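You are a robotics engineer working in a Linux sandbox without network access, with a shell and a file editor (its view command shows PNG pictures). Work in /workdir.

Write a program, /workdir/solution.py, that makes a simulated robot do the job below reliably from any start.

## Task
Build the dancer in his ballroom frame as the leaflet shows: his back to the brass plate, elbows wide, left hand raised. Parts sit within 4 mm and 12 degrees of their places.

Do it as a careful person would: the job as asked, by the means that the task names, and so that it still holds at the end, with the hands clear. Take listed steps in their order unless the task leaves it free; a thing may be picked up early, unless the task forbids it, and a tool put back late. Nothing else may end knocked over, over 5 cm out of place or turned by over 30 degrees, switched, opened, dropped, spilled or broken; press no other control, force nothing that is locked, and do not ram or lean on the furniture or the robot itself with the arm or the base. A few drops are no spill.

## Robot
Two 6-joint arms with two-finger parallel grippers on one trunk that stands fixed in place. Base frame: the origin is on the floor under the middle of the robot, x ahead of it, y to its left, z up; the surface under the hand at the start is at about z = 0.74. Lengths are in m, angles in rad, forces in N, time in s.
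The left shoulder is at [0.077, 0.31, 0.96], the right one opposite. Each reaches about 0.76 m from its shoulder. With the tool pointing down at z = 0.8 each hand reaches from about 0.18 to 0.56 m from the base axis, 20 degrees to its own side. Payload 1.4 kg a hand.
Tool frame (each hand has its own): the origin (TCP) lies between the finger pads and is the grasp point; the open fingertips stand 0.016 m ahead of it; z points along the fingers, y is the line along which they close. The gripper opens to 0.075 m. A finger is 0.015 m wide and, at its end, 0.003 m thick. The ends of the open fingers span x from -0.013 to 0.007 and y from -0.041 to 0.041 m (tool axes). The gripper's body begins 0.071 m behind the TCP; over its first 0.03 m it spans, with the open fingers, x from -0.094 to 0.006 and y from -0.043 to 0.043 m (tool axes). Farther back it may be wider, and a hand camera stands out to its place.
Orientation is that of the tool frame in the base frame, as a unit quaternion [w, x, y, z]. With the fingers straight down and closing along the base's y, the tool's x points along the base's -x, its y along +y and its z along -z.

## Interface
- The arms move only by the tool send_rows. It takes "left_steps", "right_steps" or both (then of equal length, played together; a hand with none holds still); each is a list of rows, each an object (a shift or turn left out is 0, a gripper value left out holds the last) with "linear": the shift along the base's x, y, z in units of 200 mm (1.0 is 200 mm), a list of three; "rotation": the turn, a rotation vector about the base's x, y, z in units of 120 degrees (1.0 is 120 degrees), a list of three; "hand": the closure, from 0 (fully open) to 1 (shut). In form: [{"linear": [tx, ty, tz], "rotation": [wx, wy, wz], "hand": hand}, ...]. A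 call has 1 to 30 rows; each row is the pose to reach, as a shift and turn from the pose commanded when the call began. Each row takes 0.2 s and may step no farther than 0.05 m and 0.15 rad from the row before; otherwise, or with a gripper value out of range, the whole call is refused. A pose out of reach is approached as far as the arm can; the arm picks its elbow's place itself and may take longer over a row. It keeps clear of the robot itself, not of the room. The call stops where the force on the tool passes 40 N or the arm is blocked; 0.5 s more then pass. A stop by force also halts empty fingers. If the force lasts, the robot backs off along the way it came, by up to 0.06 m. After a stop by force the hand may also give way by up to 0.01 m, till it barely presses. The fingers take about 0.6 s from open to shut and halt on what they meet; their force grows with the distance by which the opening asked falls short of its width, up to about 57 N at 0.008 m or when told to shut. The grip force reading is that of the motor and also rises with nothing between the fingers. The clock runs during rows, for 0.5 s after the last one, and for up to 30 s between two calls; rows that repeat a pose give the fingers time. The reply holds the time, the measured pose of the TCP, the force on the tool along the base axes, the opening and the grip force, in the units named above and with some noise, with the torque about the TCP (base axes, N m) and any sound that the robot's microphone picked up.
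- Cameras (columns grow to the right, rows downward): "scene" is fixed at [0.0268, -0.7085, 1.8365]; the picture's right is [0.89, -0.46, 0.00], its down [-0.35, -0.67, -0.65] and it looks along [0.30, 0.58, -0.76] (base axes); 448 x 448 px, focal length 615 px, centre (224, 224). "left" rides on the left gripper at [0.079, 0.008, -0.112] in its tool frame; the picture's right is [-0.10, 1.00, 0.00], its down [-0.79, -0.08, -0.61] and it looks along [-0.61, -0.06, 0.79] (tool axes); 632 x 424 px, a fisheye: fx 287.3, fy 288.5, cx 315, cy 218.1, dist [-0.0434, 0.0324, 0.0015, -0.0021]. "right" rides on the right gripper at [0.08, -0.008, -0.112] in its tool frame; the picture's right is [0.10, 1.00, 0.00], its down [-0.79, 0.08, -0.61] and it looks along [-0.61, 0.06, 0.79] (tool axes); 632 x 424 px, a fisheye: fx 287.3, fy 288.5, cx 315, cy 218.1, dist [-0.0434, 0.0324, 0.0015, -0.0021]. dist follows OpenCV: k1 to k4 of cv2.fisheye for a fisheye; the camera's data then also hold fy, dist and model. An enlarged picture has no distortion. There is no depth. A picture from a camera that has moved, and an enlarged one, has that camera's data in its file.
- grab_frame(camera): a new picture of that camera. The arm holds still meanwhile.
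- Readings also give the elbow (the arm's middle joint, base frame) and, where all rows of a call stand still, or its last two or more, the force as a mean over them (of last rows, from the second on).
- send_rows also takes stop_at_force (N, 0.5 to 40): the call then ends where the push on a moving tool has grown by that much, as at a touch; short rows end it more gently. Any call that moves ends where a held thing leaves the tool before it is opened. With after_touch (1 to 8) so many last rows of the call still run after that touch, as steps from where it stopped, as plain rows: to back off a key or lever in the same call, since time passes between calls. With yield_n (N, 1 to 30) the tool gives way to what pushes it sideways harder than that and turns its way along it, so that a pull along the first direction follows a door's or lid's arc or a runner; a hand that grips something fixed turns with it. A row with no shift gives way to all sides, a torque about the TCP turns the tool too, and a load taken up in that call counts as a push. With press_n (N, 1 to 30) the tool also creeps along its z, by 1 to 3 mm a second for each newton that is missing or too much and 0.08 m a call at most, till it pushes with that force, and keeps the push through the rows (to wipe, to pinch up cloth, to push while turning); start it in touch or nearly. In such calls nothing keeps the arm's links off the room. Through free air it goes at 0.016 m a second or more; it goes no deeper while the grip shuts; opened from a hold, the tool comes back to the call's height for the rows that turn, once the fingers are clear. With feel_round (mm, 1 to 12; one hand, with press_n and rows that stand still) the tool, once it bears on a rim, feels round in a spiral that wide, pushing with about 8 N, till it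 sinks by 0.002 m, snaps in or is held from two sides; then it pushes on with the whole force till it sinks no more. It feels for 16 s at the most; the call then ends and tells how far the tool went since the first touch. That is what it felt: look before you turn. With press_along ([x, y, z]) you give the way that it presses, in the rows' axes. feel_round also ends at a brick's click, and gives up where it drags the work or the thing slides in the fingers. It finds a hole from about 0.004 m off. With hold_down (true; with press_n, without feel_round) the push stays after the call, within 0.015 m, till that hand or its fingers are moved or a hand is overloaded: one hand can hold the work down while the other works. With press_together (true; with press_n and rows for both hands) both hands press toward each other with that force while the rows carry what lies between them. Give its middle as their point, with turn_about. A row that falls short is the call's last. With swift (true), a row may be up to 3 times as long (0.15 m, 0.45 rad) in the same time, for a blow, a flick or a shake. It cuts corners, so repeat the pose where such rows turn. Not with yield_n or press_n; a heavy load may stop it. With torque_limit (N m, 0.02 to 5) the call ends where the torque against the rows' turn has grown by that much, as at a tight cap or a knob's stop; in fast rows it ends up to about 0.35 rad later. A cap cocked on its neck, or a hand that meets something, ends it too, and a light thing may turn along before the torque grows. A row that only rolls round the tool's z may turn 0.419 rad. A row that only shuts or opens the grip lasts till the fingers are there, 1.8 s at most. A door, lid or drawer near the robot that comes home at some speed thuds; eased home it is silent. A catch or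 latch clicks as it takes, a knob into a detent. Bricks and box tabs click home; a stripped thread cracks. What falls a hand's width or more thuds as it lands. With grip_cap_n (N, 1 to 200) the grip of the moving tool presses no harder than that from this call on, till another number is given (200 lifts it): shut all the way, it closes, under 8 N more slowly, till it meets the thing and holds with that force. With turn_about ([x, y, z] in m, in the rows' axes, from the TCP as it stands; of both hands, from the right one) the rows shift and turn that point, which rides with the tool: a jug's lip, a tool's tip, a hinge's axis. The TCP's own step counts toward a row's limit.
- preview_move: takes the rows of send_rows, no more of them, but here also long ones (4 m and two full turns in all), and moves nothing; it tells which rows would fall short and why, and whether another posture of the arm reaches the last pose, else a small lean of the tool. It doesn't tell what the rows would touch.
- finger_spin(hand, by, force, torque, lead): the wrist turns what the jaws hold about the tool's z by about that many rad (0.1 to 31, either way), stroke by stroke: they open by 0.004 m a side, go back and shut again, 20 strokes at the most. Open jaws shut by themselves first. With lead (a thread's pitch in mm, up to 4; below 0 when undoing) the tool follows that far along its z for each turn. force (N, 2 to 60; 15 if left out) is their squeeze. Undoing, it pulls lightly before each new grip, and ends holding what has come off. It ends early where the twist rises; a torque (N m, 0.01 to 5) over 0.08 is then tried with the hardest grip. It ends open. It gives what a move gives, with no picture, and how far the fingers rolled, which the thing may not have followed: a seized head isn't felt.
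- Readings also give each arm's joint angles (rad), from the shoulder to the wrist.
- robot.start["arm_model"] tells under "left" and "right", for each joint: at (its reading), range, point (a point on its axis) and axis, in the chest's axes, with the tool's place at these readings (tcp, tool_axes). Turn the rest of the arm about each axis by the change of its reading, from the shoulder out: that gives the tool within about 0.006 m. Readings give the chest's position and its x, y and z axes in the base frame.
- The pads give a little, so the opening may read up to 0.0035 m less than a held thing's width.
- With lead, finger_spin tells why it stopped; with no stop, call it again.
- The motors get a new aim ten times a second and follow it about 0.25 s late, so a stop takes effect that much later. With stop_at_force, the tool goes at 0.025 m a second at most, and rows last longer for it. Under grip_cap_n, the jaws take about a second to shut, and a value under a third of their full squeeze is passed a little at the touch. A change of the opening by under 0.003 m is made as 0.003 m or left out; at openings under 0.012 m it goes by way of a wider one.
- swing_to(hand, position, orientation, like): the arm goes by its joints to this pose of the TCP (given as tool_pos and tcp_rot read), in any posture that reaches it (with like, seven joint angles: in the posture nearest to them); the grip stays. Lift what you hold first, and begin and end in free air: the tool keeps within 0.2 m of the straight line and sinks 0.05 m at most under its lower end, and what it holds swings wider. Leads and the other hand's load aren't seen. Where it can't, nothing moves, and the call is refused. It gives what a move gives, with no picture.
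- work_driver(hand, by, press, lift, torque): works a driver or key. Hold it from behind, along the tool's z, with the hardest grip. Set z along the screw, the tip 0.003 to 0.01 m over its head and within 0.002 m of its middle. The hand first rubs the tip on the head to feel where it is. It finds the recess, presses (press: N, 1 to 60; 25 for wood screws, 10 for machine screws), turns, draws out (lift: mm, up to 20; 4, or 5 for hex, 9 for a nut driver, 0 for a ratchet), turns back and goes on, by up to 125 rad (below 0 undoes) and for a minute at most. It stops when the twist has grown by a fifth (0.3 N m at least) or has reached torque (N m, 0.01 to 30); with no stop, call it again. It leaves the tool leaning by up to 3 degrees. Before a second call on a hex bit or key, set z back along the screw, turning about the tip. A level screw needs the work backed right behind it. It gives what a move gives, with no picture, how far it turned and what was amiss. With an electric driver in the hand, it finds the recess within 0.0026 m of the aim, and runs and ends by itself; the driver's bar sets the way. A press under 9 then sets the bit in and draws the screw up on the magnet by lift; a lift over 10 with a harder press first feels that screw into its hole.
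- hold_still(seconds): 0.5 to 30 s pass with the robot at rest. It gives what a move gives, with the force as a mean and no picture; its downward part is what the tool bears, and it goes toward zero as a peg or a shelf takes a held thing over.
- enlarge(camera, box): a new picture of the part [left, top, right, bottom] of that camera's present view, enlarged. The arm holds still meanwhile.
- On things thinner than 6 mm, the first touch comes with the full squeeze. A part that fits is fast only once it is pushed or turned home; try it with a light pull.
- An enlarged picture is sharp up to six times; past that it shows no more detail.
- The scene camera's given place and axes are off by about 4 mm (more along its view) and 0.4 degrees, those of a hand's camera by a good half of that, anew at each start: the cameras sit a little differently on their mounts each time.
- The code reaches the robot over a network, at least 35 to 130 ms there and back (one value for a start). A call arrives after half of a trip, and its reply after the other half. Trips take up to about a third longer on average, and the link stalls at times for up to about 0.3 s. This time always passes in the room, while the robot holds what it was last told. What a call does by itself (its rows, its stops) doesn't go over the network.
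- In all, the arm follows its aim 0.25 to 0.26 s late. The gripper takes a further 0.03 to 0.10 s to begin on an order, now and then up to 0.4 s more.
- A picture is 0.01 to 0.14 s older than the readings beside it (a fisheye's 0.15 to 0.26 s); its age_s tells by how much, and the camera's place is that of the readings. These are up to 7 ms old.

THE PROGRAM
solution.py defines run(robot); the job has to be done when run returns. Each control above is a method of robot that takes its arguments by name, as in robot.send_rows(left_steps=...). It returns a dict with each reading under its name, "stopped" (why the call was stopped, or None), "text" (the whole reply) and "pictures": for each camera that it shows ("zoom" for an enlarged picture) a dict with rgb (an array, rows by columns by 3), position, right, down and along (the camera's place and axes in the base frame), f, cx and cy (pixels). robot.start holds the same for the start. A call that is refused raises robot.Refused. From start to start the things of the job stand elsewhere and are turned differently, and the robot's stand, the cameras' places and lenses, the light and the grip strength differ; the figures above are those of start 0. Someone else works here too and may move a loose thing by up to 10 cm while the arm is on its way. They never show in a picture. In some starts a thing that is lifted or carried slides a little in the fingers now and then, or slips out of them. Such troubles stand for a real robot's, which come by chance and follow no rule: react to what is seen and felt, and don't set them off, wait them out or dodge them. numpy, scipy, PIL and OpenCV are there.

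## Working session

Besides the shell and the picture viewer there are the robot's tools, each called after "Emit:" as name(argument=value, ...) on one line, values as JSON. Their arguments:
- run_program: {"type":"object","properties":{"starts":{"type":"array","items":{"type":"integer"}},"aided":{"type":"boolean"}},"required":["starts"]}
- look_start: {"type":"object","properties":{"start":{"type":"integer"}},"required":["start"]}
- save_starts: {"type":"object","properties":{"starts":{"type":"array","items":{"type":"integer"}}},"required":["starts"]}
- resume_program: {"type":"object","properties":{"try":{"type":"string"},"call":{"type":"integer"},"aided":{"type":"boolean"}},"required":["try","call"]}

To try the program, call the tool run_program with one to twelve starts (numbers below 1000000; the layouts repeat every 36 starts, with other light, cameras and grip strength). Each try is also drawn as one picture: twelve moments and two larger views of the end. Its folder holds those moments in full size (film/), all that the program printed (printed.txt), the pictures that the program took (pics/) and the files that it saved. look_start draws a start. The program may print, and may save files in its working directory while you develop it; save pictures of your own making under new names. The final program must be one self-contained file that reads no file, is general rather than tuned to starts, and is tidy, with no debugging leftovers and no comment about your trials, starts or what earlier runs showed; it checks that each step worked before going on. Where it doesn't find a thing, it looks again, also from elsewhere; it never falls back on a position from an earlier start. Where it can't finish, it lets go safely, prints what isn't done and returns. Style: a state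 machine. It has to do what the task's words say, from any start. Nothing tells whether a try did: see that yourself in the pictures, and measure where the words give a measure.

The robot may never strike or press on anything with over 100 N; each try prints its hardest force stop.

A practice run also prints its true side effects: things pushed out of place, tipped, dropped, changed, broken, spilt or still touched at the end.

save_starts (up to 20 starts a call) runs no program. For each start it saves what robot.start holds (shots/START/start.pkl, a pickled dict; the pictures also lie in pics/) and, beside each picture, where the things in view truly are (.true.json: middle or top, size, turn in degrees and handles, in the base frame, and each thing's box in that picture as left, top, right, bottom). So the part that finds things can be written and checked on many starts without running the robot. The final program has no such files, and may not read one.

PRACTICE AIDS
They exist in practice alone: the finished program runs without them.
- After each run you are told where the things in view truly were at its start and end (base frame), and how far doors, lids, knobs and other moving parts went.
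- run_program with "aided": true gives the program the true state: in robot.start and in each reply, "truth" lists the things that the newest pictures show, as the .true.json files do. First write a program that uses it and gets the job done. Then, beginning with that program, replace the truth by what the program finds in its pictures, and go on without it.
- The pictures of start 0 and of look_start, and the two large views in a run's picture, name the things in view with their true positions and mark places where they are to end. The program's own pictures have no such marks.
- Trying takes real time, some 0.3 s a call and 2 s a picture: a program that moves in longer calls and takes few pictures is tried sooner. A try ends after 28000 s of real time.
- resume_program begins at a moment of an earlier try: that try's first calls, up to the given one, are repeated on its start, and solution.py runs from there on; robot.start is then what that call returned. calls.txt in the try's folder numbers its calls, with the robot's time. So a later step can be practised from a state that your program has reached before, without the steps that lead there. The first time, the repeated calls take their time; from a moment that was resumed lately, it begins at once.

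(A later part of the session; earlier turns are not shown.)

```bash
cd /workdir/dev; cat h_room.py
```

```text
from g_arm import *


# ---------------------------------------------------------------- the room: looking and getting about

def sphere(count):
    k = np.arange(count) + 0.5
    z, around = 1 - 2 * k / count, k * np.pi * (3 - 5 ** 0.5)
    return np.stack([np.sqrt(1 - z * z) * np.cos(around), np.sqrt(1 - z * z) * np.sin(around), z], 1)


def passing(points):
    """How near to the origin the straight line between each two of the points passes."""
    products = points @ points.T
    own = np.diag(products)[:, None]
    lengths = own + own.T - 2 * products + 1e-9
    share = ((own - products) / lengths).clip(0, 1)
    return np.sqrt((own - 2 * share * (own - products) + share ** 2 * lengths).clip(0))


# How well a pose is known: across and along the upright (for a grip, the line of the fingers), in tilt and about it.
PLAY, GRIP_PLAY, SEAT_PLAY = (1.5 * MM, 1.5 * MM, 0.05, 0.05), (2 * MM, 0.7 * MM, 0.04, 0.08), (0.5 * MM, 1 * MM, 0.02, 0.04)
OPEN = 17 * MM    # the clearance that quick moves need
REST = {'left': np.array([0.7, -0.45, 0.2, 1.2, 0, 0]), 'right': np.array([-0.7, -0.45, 0.2, 1.2, 0, 0])}
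RAISED = np.array([(-0.45, 0.2, 1.2), (-0.45, -0.1, 1.1), (-0.3, -0.5, 1), (0, -0.6, 0.6)])    # shoulder, elbow and wrist of high postures


class Room:
    """Both arms and everything that they know of."""

    def __init__(self, robot):
        self.robot, self.belief, self.random = robot, Belief(), np.random.default_rng(0)
        self.arms = [Arm(robot, side, self.belief) for side in ('left', 'right')]
        self.arms[0].other, self.arms[1].other = self.arms[::-1]
        self.table = Estimate(pose(position=(0.4, 0.13, TABLE_HEIGHT)))
        self.belief.restart(self.table, np.diag(np.square([0.1, 0.1, 1e-4, 2e-4, 2e-4, 0.01])))
        self.mats = [self.add('mat', MAT, shifted(self.table.T, side * MAT_OFFSET * EY), (6 * MM, 1e-4, 2e-4, 0.025), self.table)
                     for side in (1, -1)]
        self.stands = [Thing('stands', shape, np.eye(4), mat) for shape, mat in zip(STANDS, self.mats)]
        self.basket = Thing('basket', BASKET, np.eye(4), self.table)
        self.beam = Thing('beam', BEAM, np.eye(4))
        self.leaflet = self.plinth = None
        self.parts, self.unknown, self.lost = [], [], []

    def holder(self, part):
        return next((arm for arm in self.arms if arm.held is part), None)

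    @property
    def things(self):
        found = [thing for thing in (self.leaflet, self.plinth) if thing]
        return self.mats + self.stands + [self.basket, self.beam] + found + self.parts

    @property
    def loose(self):
        return [part for part in self.parts if part.carrier is not self.plinth]

    def remove(self, part):
        self.parts.remove(part)
        self.lost.append(part.middle)
        self.belief.forget(part)

    def mat_near(self, point):
        return self.mats[int(point[1] < self.table.T[1, 3])]

    def add(self, kind, shape, T, play, carrier=None):
        carrier = carrier or self.mat_near(T[:3, 3])
        thing = Thing(kind, shape, inverse(carrier.pose) @ T, carrier)
        self.belief.restart(thing, thing.scatter(*play))
        return thing

    def assume(self, part, T, carrier):
        """Takes a part to be in about this pose, whatever was known before."""
        part.put(T, carrier)
        held = isinstance(carrier, Hand)
        self.belief.restart(part, part.scatter(*GRIP_PLAY, carrier.T[:3, 1]) if held else part.scatter(*PLAY))

    # ------------------------------------------------------------ looking

    def snap(self, arm, point=None, width=None):
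        """A whole picture, or an enlarged one around a point."""
        picture, other = arm.frame() if point is None else arm.zoom(point, width), arm.other
        picture.blockers += [(finger.shape, finger.chain) for finger in other.fingers]
        picture.blockers += [(shape, [Node(T)]) for shape, T in other.outline(other.tool)[2:] if picture.may_show(shape, T)]
        return picture

    def views(self, pictures, things):
        """For each picture, those of the things that it may show, and what else may hide them."""
        views = []
        for picture in pictures:
            near = [thing for thing in dict.fromkeys(self.things + things) if picture.may_show(thing.shape, thing.pose)]
            views.append((picture, [(t.shape, t.chain) for t in near if t in things],
                          [(t.shape, t.chain) for t in near if t not in things and t.kind != 'mat']))
        return views

    def observe(self, pictures, things, reach, count=160, least=0.25):
        """Fits things to pictures and learns from those whose contours are there. Gives each one's support,
        or None where too little of it is in view."""
        verdict = dict.fromkeys(things)
        while things and pictures:
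            fit = self.belief.propose(self.views(pictures, things), reach, count)
            for thing in things:
                share, points = fit.support(thing)
                verdict[thing] = share if points >= 12 else None
            absent = [thing for thing in things if verdict[thing] is not None and verdict[thing] < least]
            if not absent:
                self.belief.accept(fit)
                break
            fit.undo()
            things = [thing for thing in things if thing not in absent]
        return verdict

    def track(self, thing, pictures):
        """Learns from a loose thing in pictures, and follows it if it has shifted a little.
        Tells whether it is there, or gives None where too little of its place is in view."""
        for shift in (0, 0.01):
            self.belief.loosen(thing, thing.scatter(shift, 0, 0, 10 * shift))
            share = self.observe(pictures, [thing], 5 * MM + 2 * shift, least=0.45)[thing]
            if share is None or share >= 0.45:
                return share and True
        return False

    def replace(self, old, kind, shape, T):
        """Puts a large thing at a new pose, if there is one."""
        if T is None:
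            return old
        if old is None:
            return self.add(kind, shape, T, (4 * MM, 0.2 * MM, 0.001, 0.03), self.table)
        old.put(T, self.table)
        self.belief.restart(old, old.scatter(4 * MM, 0.2 * MM, 0.001, 0.03))
        return old

    def keep(self, picture, arm):
        """Fixes a picture to the table as it is now, for use after the arm has gone on."""
        if self.plinth:
            picture.blockers.append((PLINTH, self.plinth.chain))
        return picture.freeze(self.mats[self.arms.index(arm)])

    # ------------------------------------------------------------ getting about

    def space(self, arm=None, without=(), extra=()):
        """What an arm has to keep clear of; without an arm, the room alone."""
        hands = [a.hand for a in self.arms if arm is None or a is arm]
        obstacles = [(t.shape, t.pose) for t in self.things + self.unknown if t not in without and t.carrier not in hands]
        floors = [mat.pose for mat in self.mats], self.plinth and self.plinth.pose
        if arm is None:
            return Space(obstacles + list(extra), *floors)
        other = arm.other
        obstacles += hand_outline(other.tool, other.opening)
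        return Space(obstacles + list(extra), *floors, ball_centres(other.side, solve_joints(other.side, other.tool)))

    def clearance(self, arm, space, tools):
        """How far the arm, as it is now and with what it holds, would keep from everything."""
        out = np.minimum(space.hand_clear(tools, arm.opening), space.arm_clear(arm.side, tools))
        return out if arm.held is None else np.minimum(out, space.clear(arm.held.shape, tools @ arm.held.T))

    def way_out(self, arm, tool, space):
        """The pose in the open that is safest to reach in a straight line from a tool pose, or the one nearest to that."""
        start = self.clearance(arm, space, tool[None])[0]
        best = 100 * max(OPEN - start, 0), tool
        ways = np.concatenate([[EZ, -tool[:3, 2]], sphere(50)[:35]])
        costs, least = np.zeros(len(ways)), min(slack(arm.hand.joints(tool)), 0.04) - 0.01
        for distance in np.arange(5, 180, 5) * MM:
            if not len(ways) or costs.min() >= best[0]:
                break
            tools = pose(tool[:3, :3], tool[:3, 3] + ways * distance)
            clear = self.clearance(arm, space, tools)
            costs += 5 * MM * (1 + 3 * np.exp(-(clear - min(start, 0)) / (3 * MM)))
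            costs[(clear < min(start, 4 * MM) - 1.2 * MM) | (slack(arm.hand.joints(tools, rough=True)) < least)] = np.inf
            total = costs + 100 * (OPEN - clear).clip(0)
            if total.min() < best[0]:
                best = total.min(), tools[total.argmin()]
            ways, costs = ways[costs < best[0]], costs[costs < best[0]]
        return best[1]

    def route(self, arm, goal, space):
        """Stops (joint readings) on a free way to a tool pose, or None."""
        ends, rest = np.stack([arm.tool, goal]), REST[arm.side]
        lifts = np.array([0.03, 0.06, 0.1, 0.16, 0.24])[:, None]
        near = [pose(T[:3, :3], T[:3, 3] + lifts * way) for T in ends
                for way in (EZ, -T[:3, 2], unit(BASE[arm.side] + 0.3 * EZ - T[:3, 3]))]
        q = arm.hand.joints(np.concatenate([ends] + near))
        mixed = q[0] + self.random.random((60, 1)) * (q[1] - q[0])
        mixed[:, 1:4] += self.random.random((60, 1)) * (RAISED[1] - mixed[:, 1:4])
        beside = q[:2, None] + self.random.normal(size=(2, 20, 6)) * 0.2
        raised = [[end[0], *posture, *share * end[4:]] for end in q[:2] for posture in RAISED for share in (0, 1)]
        q = np.concatenate([q, mixed + self.random.normal(size=(60, 6)) * 0.18, *beside, raised, [rest]])
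        tools = arm.hand.true(q)
        clear = self.clearance(arm, space, tools)
        keep = (slack(q) > 0.03) & (clear > min(clear[:2].min() + 4 * MM, 22 * MM))
        keep[:2] = True
        q, tools = q[keep], tools[keep]
        shifts, turns = gap(tools[:, None], tools)
        rows = np.maximum(np.maximum(shifts / 0.045, turns / 0.14), np.abs(q[:, None] - q).max(-1) / 0.14) + 3
        costs, checked = rows.copy(), set()
        for _ in range(200):
            before = dijkstra(costs, indices=0, return_predecessors=True)[1]
            if before[1] < 0:
                return None
            path = [1]
            while path[0]:
                path.insert(0, before[path[0]])
            for a, b in zip(path, path[1:]):
                if (a, b) not in checked:
                    leg = np.linspace(q[a], q[b], int(rows[a, b] * 4))
                    on_way = arm.hand.true(leg)
                    shift, angle = gap(on_way[:, None], ends)
                    spare = self.clearance(arm, space, on_way) - np.minimum((clear[:2] - 4 * MM + 0.1 * (shift + 0.05 * angle)).min(1), 18 * MM)
                    if spare.min() < 0:
                        costs += 2 * (costs > 0) * np.exp(-(passing(q - leg[spare.argmin()]) / 0.25) ** 2)
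                        costs[a, b] = costs[b, a] = 0
                        break
                    checked.add((a, b))
            else:
                return q[path[1:]]
        return None

    def withdraw(self, arm):
        """Takes a hand into the open."""
        tool = self.way_out(arm, arm.tool, self.space(arm))
        if gap(tool, arm.tool)[0] > 1 * MM:
            arm.glide(tool, 8 * MM)

    def travel(self, arm, goal, make_way=True):
        """Takes an arm to a tool pose, or to the open before it; the other arm makes way where it has to."""
        self.withdraw(arm)
        for attempt in range(3):
            space = self.space(arm)
            blocked = self.clearance(arm, space, goal[None]) < np.minimum(self.clearance(arm, self.space(), goal[None]), OPEN) - 2 * MM
            stops = None if make_way and blocked[0] and not attempt else self.route(arm, self.way_out(arm, goal, space), space)
            if stops is not None:
                return arm.follow(stops, 1.0 if arm.held is None else 0.8)
            if make_way:
                self.dismiss(arm.other)
        raise Setback(f'no free way for the {arm.side} arm')

    def park(self, arm):
        if np.abs(arm.hand.q - REST[arm.side]).max() > 0.1:
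            self.travel(arm, arm.hand.true(REST[arm.side]), make_way=False)

    def dismiss(self, arm):
        """Parks an arm; where the other one bars its way, that one goes first."""
        try:
            self.park(arm)
        except Setback:
            self.park(arm.other)
            self.park(arm)

    def viewpoints(self, arm, points, distance, dislike, space, covers):
        """Tool poses, best first, from which the arm's camera sees the points past the covers.
        dislike: the cost of each direction from the points to the camera."""
        count, target = 6000, points.mean(0)
        ways = sphere(count * 2)[:int(count * 1.15)][self.random.permutation(int(count * 1.15))[:count]]
        far, roll = self.random.uniform(0.9, 1.9, count), self.random.uniform(0, 2 * np.pi, count)
        up, aside = self.random.uniform(12, 30, count) * DEG, self.random.uniform(-20, 20, count) * DEG
        axes = frame(-ways, [0.3, 0.9, 0.1]) @ about(2, roll) @ about(1, aside) @ about(0, -up)
        tools = pose(axes, target + ways * (distance * far)[:, None]) @ inverse(arm.camera)
        q = arm.hand.joints(tools, rough=True)
        cost = dislike(ways) + 1.5 * np.abs(far - 1) + 0.3 * np.abs(q - arm.hand.q).max(1) + np.abs(up - 18 * DEG) + 0.5 * np.abs(aside)
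        cost[(slack(q) < 0.06) | (tools[:, 2, 3] < TABLE_HEIGHT + 0.035)] = np.inf
        order = np.argsort(cost)[:min(400, np.isfinite(cost).sum())]
        found = []
        for batch in np.array_split(order, 8):
            for k in batch[self.clearance(arm, space, tools[batch]) > OPEN + 2 * MM] if len(batch) else ():
                eye = (tools[k] @ arm.camera)[:3, 3]
                own = [(finger.shape, tools[k] @ finger.T) for finger in arm.fingers]
                found.append((cost[k] + 4 * hidden(points, eye, covers + own).mean(), k))
                if len(found) >= 25:
                    break
            if len(found) >= 25:
                break
        return [(cost, tools[k]) for cost, k in sorted(found)[:4]]

    def visit(self, arm, points, distance, dislike, work=(), subject=None):
        """Takes an arm's camera to where it sees the points; tells whether there was such a place.
        work: tool poses that the other arm is about to take; the view is meant for the first."""
        self.withdraw(arm)
        other = arm.other
        covers = [(t.shape, t.pose) for t in self.things if t.kind != 'mat' and t.carrier is not arm.hand and t is not subject]
        covers += other.outline(work[0] if len(work) else other.tool)
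        later = self.space(arm, extra=[item for tool in work for item in other.outline(tool)])
        space = self.space(arm) if len(work) else later
        for _, tool in self.viewpoints(arm, points, distance, dislike, later, covers):
            stops = self.route(arm, tool, space)
            if stops is not None:
                arm.follow(stops)
                return True
        return False
```

```bash
cd /workdir/dev; cat g_arm.py e_belief.py
```

```text
from f_space import *


# ---------------------------------------------------------------- one arm

class Setback(Exception):
    """A step didn't work. The job then looks again and plans anew."""


def tool_reading(reply, side):
    w, x, y, z = reply[side + '_tcp_rot']
    return pose(Rotation.from_quat([x, y, z, w]).as_matrix(), reply[side + '_tool_pos'])


class Arm:
    """Moves one arm, and keeps its readings, its camera and what it holds."""
    ROCKING, STIFFNESS = np.array([11, 78, -28, 18, -16, 13]) * 1e-3, np.array([80, 80, 80, 10, 10, 10])    # rad, N m / rad

    def __init__(self, robot, side, belief):
        self.robot, self.side, self.belief = robot, side, belief
        self.hand, self.mount = Hand(side), Estimate(np.eye(4))
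        belief.restart(self.hand, np.diag(Hand.SPREAD ** 2))
        belief.restart(self.mount, np.diag(np.repeat([2 * MM, 0.004], 3) ** 2))
        self.fingers = [Thing('finger', FINGERS[s], np.eye(4), self.hand) for s in (1, -1)]
        self.held, self.other, self.shaken, self.sag = None, None, False, np.zeros(3)
        self.note(robot.start)
        self.aim = self.read
        self.grey = np.array([4.8, 0.04, -0.04], np.float32)    # the table's colour in this camera
        self.lens = Picture(robot.start['pictures'][side])
        self.camera = inverse(self.read) @ self.lens.read

    @property
    def tool(self):
        return self.hand.T

    def outline(self, tool):
        """The shapes, with their poses, that cover the arm and its hand in a tool pose."""
        centres = ball_centres(self.side, solve_joints(self.side, tool))
        return hand_outline(tool, self.opening) + [(RAILS, tool)] + list(zip(BALL_SHAPES, pose(position=centres)))

    def note(self, reply):
        self.opening = reply[self.side + '_opening']
        for s, finger in zip((1, -1), self.fingers):
            finger.T = jaw(s, self.opening)
        self.read = tool_reading(reply, self.side)
        self.belief.moved(self.hand, solve_joints(self.side, self.read))

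    def send(self, aims, opening=None, **options):
        """Plays commanded poses, one a row."""
        for part in np.split(aims, range(30, len(aims), 30)):
            turns = turn_vector(part[:, :3, :3] @ self.aim[:3, :3].T) / (120 * DEG)
            shifts = (part[:, :3, 3] - self.aim[:3, 3]) / 0.2
            grip = {} if opening is None else {'hand': float(np.clip(1 - opening / WIDEST, 0, 1))}
            rows = [dict(linear=shift.tolist(), rotation=rotation.tolist(), **grip) for shift, rotation in zip(shifts, turns)]
            try:
                reply = self.robot.send_rows(**{self.side + '_steps': rows}, **options)
            except self.robot.Refused as refusal:
                raise Setback(f'the {self.side} arm refused a move: {refusal}')
            self.note(reply)
            self.other.note(reply)
            self.aim, self.shaken = part[-1], True
            if reply['stopped'] or gap(self.aim, self.read)[0] > 0.03:
                self.aim = self.read
                raise Setback(f'the {self.side} arm stopped short: {reply["stopped"]}')

    def rows_to(self, start, end, pace):
        """Poses along a straight line of the joints, which begins and ends gently."""
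        fine = forward(self.side, np.linspace(start, end, 30))
        shifts, turns = gap(fine[1:], fine[:-1])
        rows = np.append(0, np.cumsum(np.maximum(shifts / 0.045, turns / 0.14) / pace + 1e-9))
        count = int(rows[-1]) + (3 if rows[-1] > 0.8 else 1)
        k = np.arange(count) + 0.5
        steps = np.minimum(np.minimum(k, count - k) / 2, 1)
        share = np.interp(np.cumsum(steps) / steps.sum() * rows[-1], rows, np.linspace(0, 1, 30))
        return forward(self.side, start + share[:, None] * (end - start))

    def follow(self, route, pace=1.0, opening=None):
        """Goes through joint readings."""
        route = [solve_joints(self.side, self.aim)] + list(route)
        self.sag *= 0.3
        self.send(np.concatenate([self.rows_to(a, b, pace) for a, b in zip(route, route[1:])]), opening)

    def rock(self, goal, pace, fade, lean=0):
        """Goes straight to a true pose, at a pace per row. The joints are rocked meanwhile by about what their friction
        takes, so that they follow closely and give way softly. lean: what is added to the joints' aims."""
        shift, angle = gap(self.tool, goal)
        count = int(max(shift, 0.12 * angle) / pace) + 1
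        rows = np.arange(count + len(fade))
        path = self.hand.joints(shifted(between(self.tool, goal, np.minimum((rows + 1) / count, 1)), self.sag))
        rocking = np.append(np.ones(count), fade) * (-1) ** rows[::-1] * (rows % 30 < 29)
        sizes = self.ROCKING * [1, max(self.hand.loads(path[-1])[1], 0.24), 1, 1, 1, 1]
        self.send(forward(self.side, path + lean + rocking[:, None] * sizes))
        open('glides.txt','a').write(repr((self.side,len(fade),count,*[np.round(v,4).tolist() for v in (self.hand.q,solve_joints(self.side,self.aim)-self.hand.q,self.tool[:3,3]-goal[:3,3],turn_vector(self.tool[:3,:3]@goal[:3,:3].T),self.sag,self.robot.last[self.side+'_ft_force'],self.robot.last[self.side+'_ft_torque'])]))+'\n') #DBG

    def glide(self, goal, pace=6 * MM, free=True):
        """Goes straight to a true pose. In free air, what is left of the way tells how the arm sags."""
        self.rock(goal, pace, [1, *np.linspace(1, 0.3, 10), 0])
        if free:
            self.sag = np.clip(self.sag + 0.4 * (goal - self.tool)[:3, 3].clip(-2 * MM, 2 * MM), -3.5 * MM, 3.5 * MM)

    def press_down(self, goal, force, farthest):
        """Goes to a true pose while the held part presses straight down with a force; unless something stops it,
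        that takes it 5 mm to the farthest distance lower."""
        levers = jacobian(self.side, self.hand.q, self.held.pose[:3, 3])[2]
        give = levers / self.STIFFNESS
        self.rock(goal, 1.5 * MM, [1, 1, 1, 0.6, 0], -give * np.clip(force, *np.array([5 * MM, farthest]) / (levers @ give)))

    def home_in(self, goal, tolerance, pace=6 * MM):
        """Glides through free air till the tool is that near to a pose."""
        for _ in range(4):
            shift, angle = gap(self.tool, goal)
            if max(shift, 0.08 * angle) < tolerance:
                break
            self.glide(goal, pace)

    def grip(self, opening, force=200):
        self.send(self.aim[None], opening, grip_cap_n=force)

    def picture(self, data):
        picture = Picture(data)
        picture.chain = [self.hand, Node(self.camera), self.mount, Node(np.eye(4), [0.4 * MM, 0.002])]
        picture.blockers = [(finger.shape, finger.chain) for finger in self.fingers] + [(RAILS, [self.hand])]
        picture.grey = self.grey
        return picture

    def faces(self, point):
        seen = apply(inverse(self.tool @ self.camera), point)
        return bool(seen[2] > 0.6 * np.linalg.norm(seen) and self.lens.contains(self.lens.pixels(seen), 25))

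    def settle(self):
        """Waits till the camera, whose pictures come late, has been at rest."""
        if self.shaken or self.other.shaken:
            reply = self.robot.hold_still(seconds=0.5)
            for arm in (self, self.other):
                arm.note(reply)
                arm.shaken = False

    def frame(self):
        self.settle()
        return self.picture(self.robot.grab_frame(camera=self.side)['pictures'][self.side])

    def zoom(self, point, width):
        """An enlarged picture that spans the width around a point of the room."""
        seen = apply(inverse(self.tool @ self.camera @ self.mount.T), point)
        rim = seen + ring(oval(width / 2, width / 2), 0) @ frame(seen, EX).T
        wanted = rim[:, :2] / rim[:, 2:].clip(0.2 * np.linalg.norm(seen))
        middle = self.lens.pixels(np.append((wanted.min(0) + wanted.max(0)) / 2, 1))
        for half in range(30, 200, 2):
            corners = np.clip(middle + square(half), 0, self.lens.size).astype(int)
            rays = self.lens.rays(corners)
            if np.ptp(rays[:, :2] / rays[:, 2:], axis=0).max() > np.ptp(wanted, axis=0).max() and np.ptp(corners, axis=0).min() > 30:
                break
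        self.settle()
        reply = self.robot.enlarge(camera=self.side, box=corners[2].tolist() + corners[0].tolist())
        return self.picture(reply['pictures']['zoom'])
from d_parts import *


# ---------------------------------------------------------------- what the robot believes

class Estimate(Node):
    """A pose whose uncertainty the belief keeps, in the room or on a carrier (table, plinth or hand)."""
    carrier = None

    @property
    def chain(self):
        return (self.carrier.chain if self.carrier else []) + [self]

    @property
    def pose(self):
        return chained(self.chain)

    def sensitivity(self):
        return np.eye(6)

    def correct(self, change):
        self.T = self.T @ untwist(change)


class Hand(Estimate):
    """Where a tool truly is. It differs from the reading by an offset and a sag in each joint, by a fixed twist,
    by a small twist that holds only near the present posture, and by a twist of the arm's base."""
    SPREAD = np.array([.012, .02, .02, .045, .045, .045] + [.05] * 5 + [.004] * 6 + [.001] * 3 + [.004] * 3
                      + [.007, .004, .004, .008, .02, .001])
    LOCAL = slice(17, 23)

    def __init__(self, side):
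        super().__init__(np.eye(4))
        self.side, self.errors, self.q = side, np.zeros(len(self.SPREAD)), np.zeros(6)

    def loads(self, q):
        """The lever (m) with which the weight of the arm bends each joint."""
        frames = links(self.side, q)
        weight_at = (frames[6] @ [-0.04, 0, -0.12, 1])[..., :3]
        return np.stack([np.sum(cross(EZ, weight_at - frames[j][..., :3, 3]) * frames[j][..., :3, JOINT_AXES[j]], -1)
                         for j in range(6)], -1)

    def bend(self, q):
        return self.errors[:6] + np.append(0, self.errors[6:11]) * self.loads(q)

    def tip(self):
        return untwist(self.errors[11:17] + self.errors[self.LOCAL])

    def stand(self):
        base = pose(position=BASE[self.side])
        return base @ untwist(self.errors[23:]) @ inverse(base)

    def true(self, q):
        return self.stand() @ forward(self.side, q + self.bend(q)) @ self.tip()

    def joints(self, T, rough=False):
        """The joint readings at which the tool truly has these poses."""
        q = solve_joints(self.side, inverse(self.stand()) @ T @ inverse(self.tip()))
        if rough:
            return q - self.bend(self.q)
        return q - self.bend(q - self.bend(q - self.bend(q)))

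    def sensitivity(self):
        back = np.kron(np.eye(2), self.T[:3, :3].T)
        by_joint = back @ jacobian(self.side, self.q + self.bend(self.q), self.T[:3, 3])
        by_base = np.eye(6)
        by_base[:3, 3:] = cross(np.eye(3), self.T[:3, 3] - BASE[self.side]).T
        return np.hstack([by_joint, (by_joint * self.loads(self.q))[:, 1:], np.eye(6), np.eye(6), back @ by_base])

    def correct(self, change):
        self.errors += change
        self.T = self.true(self.q)


class Thing(Estimate):
    """A rigid thing."""

    def __init__(self, kind, shape, T, carrier=None):
        super().__init__(T)
        self.kind, self.shape, self.carrier = kind, shape, carrier

    @property
    def middle(self):
        return apply(self.pose, self.shape.middle)

    def put(self, T, carrier):
        """Sets the thing's pose in the room, and lets it ride on a carrier from now on."""
        self.T, self.carrier = inverse(carrier.pose) @ T, carrier

    def scatter(self, shift, lift, tilt, yaw, up=EZ):
        """The covariance, in own axes, of a play about the thing's middle: across and along a direction in the room."""
        back = self.pose[:3, :3].T @ frame(up, [0.8, 0.5, 0.33])
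        carry = np.block([[back, cross(np.eye(3), self.shape.middle) @ back], [np.zeros((3, 3)), back]])
        return carry * np.square([shift, shift, lift, tilt, tilt, yaw]) @ carry.T


class Belief:
    """A Kalman filter over both hands, both camera mounts and all things."""

    def __init__(self):
        self.slots, self.P = {}, np.zeros((0, 0))

    def restart(self, estimate, covariance):
        """Makes an estimate independent of all others."""
        if estimate not in self.slots:
            self.slots[estimate] = slice(len(self.P), len(self.P) + len(covariance))
            self.P = block_diag(self.P, covariance)
        s = self.slots[estimate]
        self.P[s] = self.P[:, s] = 0
        self.P[s, s] = covariance

    def loosen(self, estimate, covariance):
        s = self.slots[estimate]
        self.P[s, s] += covariance

    def forget(self, estimate):
        s = self.slots.pop(estimate)
        size = s.stop - s.start
        self.P = np.delete(np.delete(self.P, s, 0), s, 1)
        self.slots = {e: t if t.start < s.start else slice(t.start - size, t.stop - size) for e, t in self.slots.items()}

    def moved(self, hand, q):
        """Takes a new joint reading; the farther the arm went, the less of its local error stays."""
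        way = np.abs(q - hand.q).max()
        keep = np.exp(-way / 1.2 - min(20 * way, 0.08))
        s = np.arange(len(self.P))[self.slots[hand]][Hand.LOCAL]
        self.P[s] *= keep
        self.P[:, s] *= keep
        self.P[s, s] += (1 - keep ** 2) * Hand.SPREAD[Hand.LOCAL] ** 2
        hand.errors[Hand.LOCAL] *= keep
        hand.q = q
        hand.T = hand.true(q)

    def relate(self, views):
        """The estimates that the views depend on, and how their poses follow the filter's state."""
        chains = [chain for picture, things, _ in views for chain in [picture.chain] + [c for _, c in things]]
        nodes = list(dict.fromkeys(node for chain in chains for node in chain if node in self.slots))
        A = np.zeros((6 * len(nodes), len(self.P)))
        for k, node in enumerate(nodes):
            A[6 * k:6 * k + 6, self.slots[node]] = node.sensitivity()
            node.expect(None)
        return nodes, A

    def propose(self, views, reach, count=160, nudges=()):
        """Fits the views. The fit has to be accepted or undone before anything else is done."""
        nodes, A = self.relate(views)
        weight = np.linalg.inv(A @ self.P @ A.T + np.eye(len(A)) * 1e-10)
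        for node, T in nudges:
            node.T = T
        fit = Fit(views, ladder(reach), count, (nodes, weight))
        fit.A = A
        return fit

    def accept(self, fit):
        n = len(fit.A)
        gain = self.P @ fit.A.T @ fit.weight[:n, :n]
        change = gain @ fit.offsets()[:n]
        self.P -= gain @ (np.linalg.inv(fit.weight[:n, :n]) - np.linalg.inv(fit.H)[:n, :n]) @ gain.T
        self.P = (self.P + self.P.T) / 2
        fit.undo()
        for estimate, s in self.slots.items():
            estimate.correct(change[s])
```

```bash
cd /workdir/dev; cat i_match.py f_space.py
```

```text
from h_room import *


# ---------------------------------------------------------------- finding shapes in pictures

def scan(pictures, poses, points, paints, weights):
    """How well probe points show their paints in each pose; a negative weight asks for another paint."""
    probes, score = apply(poses, points), np.zeros(len(poses))
    for picture in pictures:
        pixels = picture.project(probes)
        match = looks_like(picture.sample(pixels, 1), paints) - 0.4
        score += (match * picture.open_at(pixels)) @ weights
    return score


def flat_poses(base, xs, ys, yaws=(0,)):
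    x, y, yaw = grid(xs, ys, yaws)
    return base @ pose(about(2, yaw), np.stack([x, y, 0 * x], 1))


def flat(T):
    """The nearest pose that stands level on the table."""
    return pose(about(2, np.arctan2(T[1, 0], T[0, 0])), [T[0, 3], T[1, 3], TABLE_HEIGHT])


def sharp_edges(values, floor):
    """How surely each pixel lies on a sharp edge, and twice the angle of that edge's normal."""
    gx, gy = (cv2.Sobel(values, -1, *order, scale=0.25) * np.float32([1, 1.3, 1.3]) for order in ((1, 0), (0, 1)))
    cosine, sine = (cv2.GaussianBlur(product.sum(-1), (0, 0), 0.9) for product in (gx * gx - gy * gy, 2 * gx * gy))
    strength = np.sqrt(np.hypot(cosine, sine))
    sharp = np.square((strength - 0.6 * cv2.blur(strength, (9, 9)) - 0.4 * cv2.erode(strength, np.ones((7, 7)))).clip(0))
    return sharp / (sharp + (floor + np.percentile(strength, 30)) ** 2), np.arctan2(sine, cosine)


PART_PAINTS = np.array([GREY, BLACK, WHITE, WOOD, RED])
WAYS = sphere(150)
CELLS, BINS, EDGE_POINTS, FACE_POINTS = 14, 8, 56, 24


def evidence(pictures, points):
    """For each paint of the parts, how much the pictures tell of an unknown thing at the points."""
    total, count = np.zeros((len(points), len(PART_PAINTS))), np.full(len(points), 0.6)
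    for picture in pictures:
        pixels = picture.project(points)
        seen = np.flatnonzero(picture.open_at(pixels))
        if len(seen):
            level = int(picture.fisheye is None)
            values = picture.levels()[level] - picture.grey
            free = cv2.resize(picture.bare.astype(np.uint8), values.shape[1::-1], interpolation=cv2.INTER_NEAREST)
            distance = cv2.distanceTransform((sharp_edges(values, 0.022)[0] * free < 0.5).astype(np.uint8), cv2.DIST_L2, 3)
            column, row = (pixels[seen] / 2 ** level).astype(int).T
            scale = picture.scale(apply(inverse(picture.pose), points[seen]))
            weight = (scale / 2000).clip(0.2, 1)
            near = np.exp(-(distance[row, column].clip(max=1000) * 2 ** level / scale / (7 * MM)) ** 2)
            total[seen] += looks_like(values[row, column, None], PART_PAINTS) * (near * weight)[:, None]
            count[seen] += weight
    return total / count[:, None]


def even(count, wanted):
    return np.linspace(0, max(count - 1, 0), wanted).round().astype(int)


@functools.cache
def sketches(shape):
    """From each of the ways: points of the contour and of the faces, the contour's normals, the faces' paints, weights."""
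    skin, normals, paints = shape.skin(shape.radius / 8)
    found = []
    for way in WAYS:
        eye = shape.middle + 0.35 * way
        contour = shape.contour(eye, shape.radius / CELLS)
        facing = np.flatnonzero((normals @ way > 0.4) & ~shape.hides(skin, eye) & (paints <= RED))
        facing = facing if len(facing) else np.flatnonzero(paints <= RED)
        edge, face = even(len(contour['points']), EDGE_POINTS), facing[even(len(facing), FACE_POINTS)]
        weights = np.where(contour['kinds'][edge] == CREASE, 0.5, 1) * len(contour['points']) / EDGE_POINTS
        found.append((np.concatenate([contour['points'][edge], skin[face]]) - shape.middle, contour['across'][edge],
                      paints[face], np.append(weights, np.full(FACE_POINTS, 0.5 * weights.sum() / FACE_POINTS))))
    return [np.array(column, np.float32) for column in zip(*found)]


@functools.cache
def rests(shape):
    """The directions (own axes) that can point up when the shape lies on a table, and how steady it is then."""
    cloud = np.random.default_rng(0).uniform(-1, 1, (6000, 3)) * shape.half + shape.middle
    centre = cloud[shape.depth(cloud) < 0].mean(0)
    hull, ups = ConvexHull(shape.hull), sphere(3000)
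    ups = np.concatenate([-hull.equations[:, :3], ups])
    heights = -((shape.hull - centre) @ ups.T).min(0)
    found = []
    for k in np.argsort(heights[:len(hull.equations)]):
        angles = np.arccos((ups @ ups[k]).clip(-1, 1))
        if heights[k] <= heights[angles < 6 * DEG].min() + 0.1 * MM and all(ups[k] @ up < np.cos(12 * DEG) for up in found):
            found.append(ups[k])
    return np.array(found)


@functools.cache
def attitudes(shape):
    """Rotations that cover all the ways in which a shape may lie, and a bonus for the steady ones."""
    steady, others = rests(shape), sphere(130)
    ups = np.concatenate([steady, others[(others @ steady.T).max(1) < np.cos(9 * DEG)]])
    level = np.swapaxes(frame(ups, [0.8, 0.5, 0.33]), 1, 2)
    rotations = about(2, np.arange(28) * 2 * np.pi / 28) @ level[:, None]
    return rotations.reshape(-1, 3, 3).astype(np.float32), np.repeat(np.arange(len(ups)) < len(steady), 28)


def patch(picture, centre, axes, cell, half):
    """Maps of edges by direction and of paints, across the view around a point. They are positive where they agree."""
    steps = (np.arange(4 * half + 2) - 2 * half - 0.5) * cell / 2
    pixels = picture.project(centre + steps[None, :, None] * axes[:, 0] + steps[:, None, None] * axes[:, 1])
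    stride = np.linalg.norm(pixels[2 * half, 2 * half] - pixels[2 * half, 2 * half + 1])
    values = picture.sample(pixels, int(np.clip(np.log2(stride) + 0.3, 0, 4)))
    worth, angle = sharp_edges(values, 0.012 * min(stride, 1) ** 0.5)
    edges = worth[..., None] * (0.5 + 0.5 * np.cos(angle[..., None] - np.arange(BINS, dtype=np.float32) * 2 * np.pi / BINS)) ** 3
    edges = cv2.GaussianBlur(cv2.dilate(edges, np.ones((3, 3))), (0, 0), 1.3)
    maps = np.dstack([edges * 1.3 - 0.35, looks_like(values[:, :, None], PART_PAINTS) - 0.55]) * picture.open_at(pixels)[..., None]
    return cv2.resize(maps.astype(np.float32), (2 * half + 1, 2 * half + 1), interpolation=cv2.INTER_AREA)


def guesses(shape, pictures, spot, space, lifts, count):
    """The best rough poses, with their scores, of a shape that lies near a spot."""
    rotations, steady = attitudes(shape)
    points, across, paints, weights = sketches(shape)
    cell = shape.radius / CELLS
    low = -(rotations[:, 2] @ (shape.hull - shape.middle).T).min(1)
    floor = np.append(spot[:2], space.ground(spot + square(0.4 * shape.radius) @ np.eye(2, 3)).min())
    centre = floor + np.median(low) * EZ
    reach = np.arange(-6, 6.1, 1.2) * cell
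    offsets = np.stack(grid(reach, reach, lifts), 1)
    total = np.zeros((len(rotations), len(offsets)), np.float32)
    for picture in pictures:
        way = unit(picture.pose[:3, 3] - centre)
        axes = frame(-way, [0.3, 0.9, 0.1]).astype(np.float32)
        k = ((way @ rotations) @ WAYS.T).argmax(1)
        flat = np.swapaxes(rotations, 1, 2) @ axes[:, :2]
        cells = np.rint((points[k] @ flat + ((low - np.median(low))[:, None] * axes[2, :2])[:, None]) / cell).astype(np.int32)
        normals = across[k] @ flat
        bins = np.rint(np.arctan2(normals[..., 1], normals[..., 0]) * BINS / np.pi).astype(np.int32) % BINS
        shifts, which = np.unique(np.rint(offsets @ axes[:, :2] / cell).astype(int), axis=0, return_inverse=True)
        inner = int(np.abs(cells).max())
        side, half = 2 * inner + 1, inner + int(np.abs(shifts).max())
        maps = patch(picture, centre, axes, cell, half)
        windows = np.stack([maps[y:y + side, x:x + side].ravel() for x, y in shifts + half - inner], 1)
        index = ((cells[..., 1] + inner) * side + cells[..., 0] + inner) * maps.shape[2] \
            + np.hstack([bins, BINS + paints[k].astype(np.int32)])
        templates = csr_matrix((weights[k].ravel(), index.ravel(), np.arange(len(k) + 1) * index.shape[1]), (len(k), len(windows)))
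        total += (templates @ windows)[:, which.ravel()]
    best = total.argmax(1)
    scores = total[np.arange(len(best)), best] * (1 + 0.08 * steady) * cell / MM / len(pictures)
    poses = pose(rotations, floor + offsets[best] + low[:, None] * EZ) @ pose(position=-shape.middle)
    found = []
    for _ in range(count):
        k = scores.argmax()
        found.append((scores[k], poses[k]))
        scores[gap(poses, poses[k])[1] < 35 * DEG] = -np.inf
    return found


def hole_turn(shape, T, pictures):
    """By how much the square holes in the pictures are turned from those of a shape, or None if none shows well."""
    total = 0
    for picture in pictures:
        eye = apply(inverse(T), picture.pose[:3, 3])
        for hole in shape.holes:
            corners, normal = hole.edges[:, 0], hole.edges[0, 3]
            centre, half = corners.mean(0), np.linalg.norm(corners[1] - corners[0]) / 2
            facing, rim = unit(eye - centre) @ normal, apply(T, corners + 0.5 * MM * normal)
            if facing < 0.3 or picture.hidden(rim, [(shape, T)]).sum() > 1 or not picture.contains(picture.project(rim)).all():
                continue
            scale, steps = picture.scale(apply(inverse(picture.pose), rim[0])), np.linspace(-1.8, 1.8, 81) * half
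            places = steps + 1j * steps[:, None]
            pixels = picture.project(apply(T, centre + np.stack([places.real, places.imag, 0 * places.real], -1)))
            values = cv2.GaussianBlur(picture.sample(pixels), (0, 0), max(1.5, 0.6 / (scale * facing * (steps[1] - steps[0]))))
            doubled = np.square(cv2.Scharr(values, -1, 1, 0) + 1j * cv2.Scharr(values, -1, 0, 1)).sum(-1)
            way = np.exp(0.5j * np.angle(doubled))
            off_side = np.abs((places / way).real) - half
            weights = np.abs(doubled) ** 0.6 * np.exp(-(off_side / (0.8 * MM)) ** 2) * (np.abs(places) < 1.55 * half)
            found = (weights * way ** 4).sum() / (weights.sum() + 1e-9) / complex(*unit(corners[1] - corners[0])[:2]) ** 4
            print('    hole facing %.2f scale %.0f sure %.2f yaw %.1f'%(facing,scale,abs(found),np.angle(found)/4/DEG)) #DBG
            total += found * abs(found) * min(facing * scale / 2000, 1)
    return np.angle(total) / 4 if abs(total) > 0.2 else None


class Match:
    """A shape fitted to pictures from a rough pose. Its score (mm) is the length of contour that they bear out."""

    def __init__(self, shape, T, pictures, blockers, space, play=1.0):
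        self.shape, self.pictures, self.blockers = shape, pictures, blockers
        centred = Node(T @ pose(position=shape.middle), np.array([0.2 * shape.radius, 0.25]) * play)
        chain = [centred, Node(pose(position=-shape.middle))]
        views = [(picture, [(shape, chain)], blockers) for picture in pictures]
        fit = Fit(views, ladder(max(0.2 * shape.radius * play, 2 * MM)), 110)
        self.T = chained(chain)
        self.judge(fit, space)
        fit.undo()

    def judge(self, fit, space):
        shape, shown = self.shape, [trace for trace in fit.traces if trace.count > 8]
        self.score = self.share = 0.0
        if shown:
            supports = np.concatenate([trace.support() for trace in shown])
            weights = np.concatenate([np.where(t.found['kinds'] == CREASE, 0.5, 1) * t.spacing / MM for t in shown])
            self.share = float(supports @ weights / weights.sum())
            self.paint = np.mean([self.painted(trace.picture) for trace in shown])
            self.hover = min(space.above(shape, self.T), max(space.apart(shape, self.T[None])[0], 0)) if space else 0
            self.score = (self.share - 0.3 + 0.4 * (self.paint - 0.7) - 25 * max(abs(self.hover) - 3 * MM, 0)) \
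                * weights.sum() / len(self.pictures)

    def painted(self, picture):
        """How well the faces show their paints."""
        points, normals, paints = self.shape.skin(self.shape.radius / 8)
        eye = apply(inverse(self.T), picture.pose[:3, 3])
        facing = (np.sum(normals * unit(eye - points), 1) > 0.4) & ~self.shape.hides(points, eye)
        pixels = picture.project(apply(self.T, points[facing]))
        seen = picture.open_at(pixels)
        return looks_like(picture.sample(pixels[seen][None])[0], paints[facing][seen], (1.3, 1.2, 1.2)).mean() if seen.any() else 0.7
from e_belief import *


# ---------------------------------------------------------------- free space

FAR = 25 * MM
BALL_LINKS = np.array([ball[0] for ball in BALLS])
BALL_CENTRES = np.array([[*np.multiply(ball[1], MM), 1] for ball in BALLS])
BALL_RADII = np.array([ball[2] for ball in BALLS]) * MM
BALL_SHAPES = [Shape(lathe(BLACK, [(-r, r * 0.4), (-r * 0.5, r * 0.9), (r * 0.5, r * 0.9), (r, r * 0.4)], count=8))
               for r in BALL_RADII / MM]


def ball_centres(side, q):
    frames = np.stack(links(side, q), -3)
    return np.einsum('...kij,kj->...ki', frames[..., BALL_LINKS, :3, :], BALL_CENTRES)


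def jaw(side, opening):
    """The pose of a finger in its tool's axes."""
    return pose(position=np.multiply.outer(side * np.asarray(opening) / 2, EY))


def hand_outline(tool, opening):
    """The shapes of a hand, with their poses."""
    return [(FINGERS[side], tool @ jaw(side, opening)) for side in (1, -1)] + [(PALM, tool)]


def beside(points, T, half):
    """How far points lie beside a level rectangle (negative over it)."""
    return (np.abs((points[..., :2] - T[:2, 3]) @ T[:2, :2]) - half).max(-1)


class Space:
    """The table top and a set of obstacles (shape and pose), and how far a hand keeps from them."""

    def __init__(self, obstacles, mats=None, plinth=None, balls=None):
        self.mats, self.plinth, self.balls = mats, plinth, balls
        self.bundles = np.concatenate([apply(T, shape.cloud()) for shape, T in obstacles]).astype(np.float32)
        self.centres = (self.bundles.min(1) + self.bundles.max(1)) / 2
        self.radii = np.linalg.norm(self.bundles - self.centres[:, None], axis=-1).max(1)
        self.tree = None

    def off_mats(self, points):
        return np.minimum(*[beside(points, T, MAT_HALF) for T in self.mats])

    def ground(self, points, border=2 * MM):
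        """The height of the table, mat or plinth under points."""
        on_plinth = self.plinth is not None and beside(points, self.plinth, PLINTH_HALF) < -3 * MM
        return TABLE_HEIGHT + np.maximum(MAT_HEIGHT * (self.off_mats(points) < border), PLINTH_HEIGHT * on_plinth)

    def above(self, shape, poses):
        """How high a shape keeps above the ground."""
        points = apply(poses, shape.hull)
        return (points[..., 2] - self.ground(points)).min(-1)

    def apart(self, shape, poses, limit=FAR):
        """The distance between a shape, in each of its poses, and the obstacles."""
        out = np.full(len(poses), limit)
        for first in range(0, len(poses), 100):
            back = inverse(poses[first:first + 100]).astype(np.float32)
            outside = (np.abs(apply(back, self.centres) - shape.middle) - shape.half).max(-1)
            which, bundle = np.nonzero(outside < self.radii + limit)
            if len(which):
                local = self.bundles[bundle] @ back[which, :3, :3].transpose(0, 2, 1) + back[which, None, :3, 3]
                np.minimum.at(out, first + which, shape.distance(local).min(1))
        return out

    def clear(self, shape, poses, limit=FAR):
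        apart = self.apart(shape, poses, limit)
        return apart if self.mats is None else np.minimum(apart, self.above(shape, poses))

    def hand_clear(self, tools, opening, limit=FAR):
        """The clearance of a hand. Its body has to keep farther off than its fingers, which may come close to the table."""
        jaws = [(SOLID_FINGERS[side], tools @ jaw(side, opening)) for side in (1, -1)]
        out = np.full(len(tools), limit)
        if self.mats is not None:
            out = np.min([out, self.above(PALM, tools) - 4 * MM] + [2.5 * self.above(*finger) + 0.5 * MM for finger in jaws], 0)
        for shape, poses, margin in [(*finger, 0) for finger in jaws] + [(PALM, tools, 4 * MM)]:
            k = out > -5 * MM
            out[k] = np.minimum(out[k], self.apart(shape, poses[k], limit + margin) - margin)
        return out

    def arm_clear(self, side, tools, others=None):
        """The clearance of the arm's links from the room, and of links and hand from the balls of the other arm."""
        others = self.balls if others is None else others
        self.tree = self.tree or cKDTree(self.bundles.reshape(-1, 3)[::2])
        balls = ball_centres(side, solve_joints(side, tools))
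        centres, radii = balls[:, 3:], BALL_RADII[3:]
        apart = np.minimum(self.tree.query(centres, distance_upper_bound=0.1)[0], centres[..., 2] - TABLE_HEIGHT - MAT_HEIGHT)
        out = (apart - radii).min(1) - 8 * MM
        if others is not None:
            links_apart = np.linalg.norm(centres[:, :, None] - others, axis=-1) - radii[:, None] - BALL_RADII
            local = apply(inverse(tools), others)
            hand_apart = np.minimum(PALM.depth(local), HAND_ROOM.depth(local)) - BALL_RADII
            out = np.minimum(out, np.minimum(links_apart.min((1, 2)), hand_apart.min(1)) - 15 * MM)
        own = apply(inverse(tools), balls[:, :5])
        return np.minimum(out, (np.minimum(PALM.depth(own), HAND_ROOM.depth(own)) - BALL_RADII[:5]).min(1))
```

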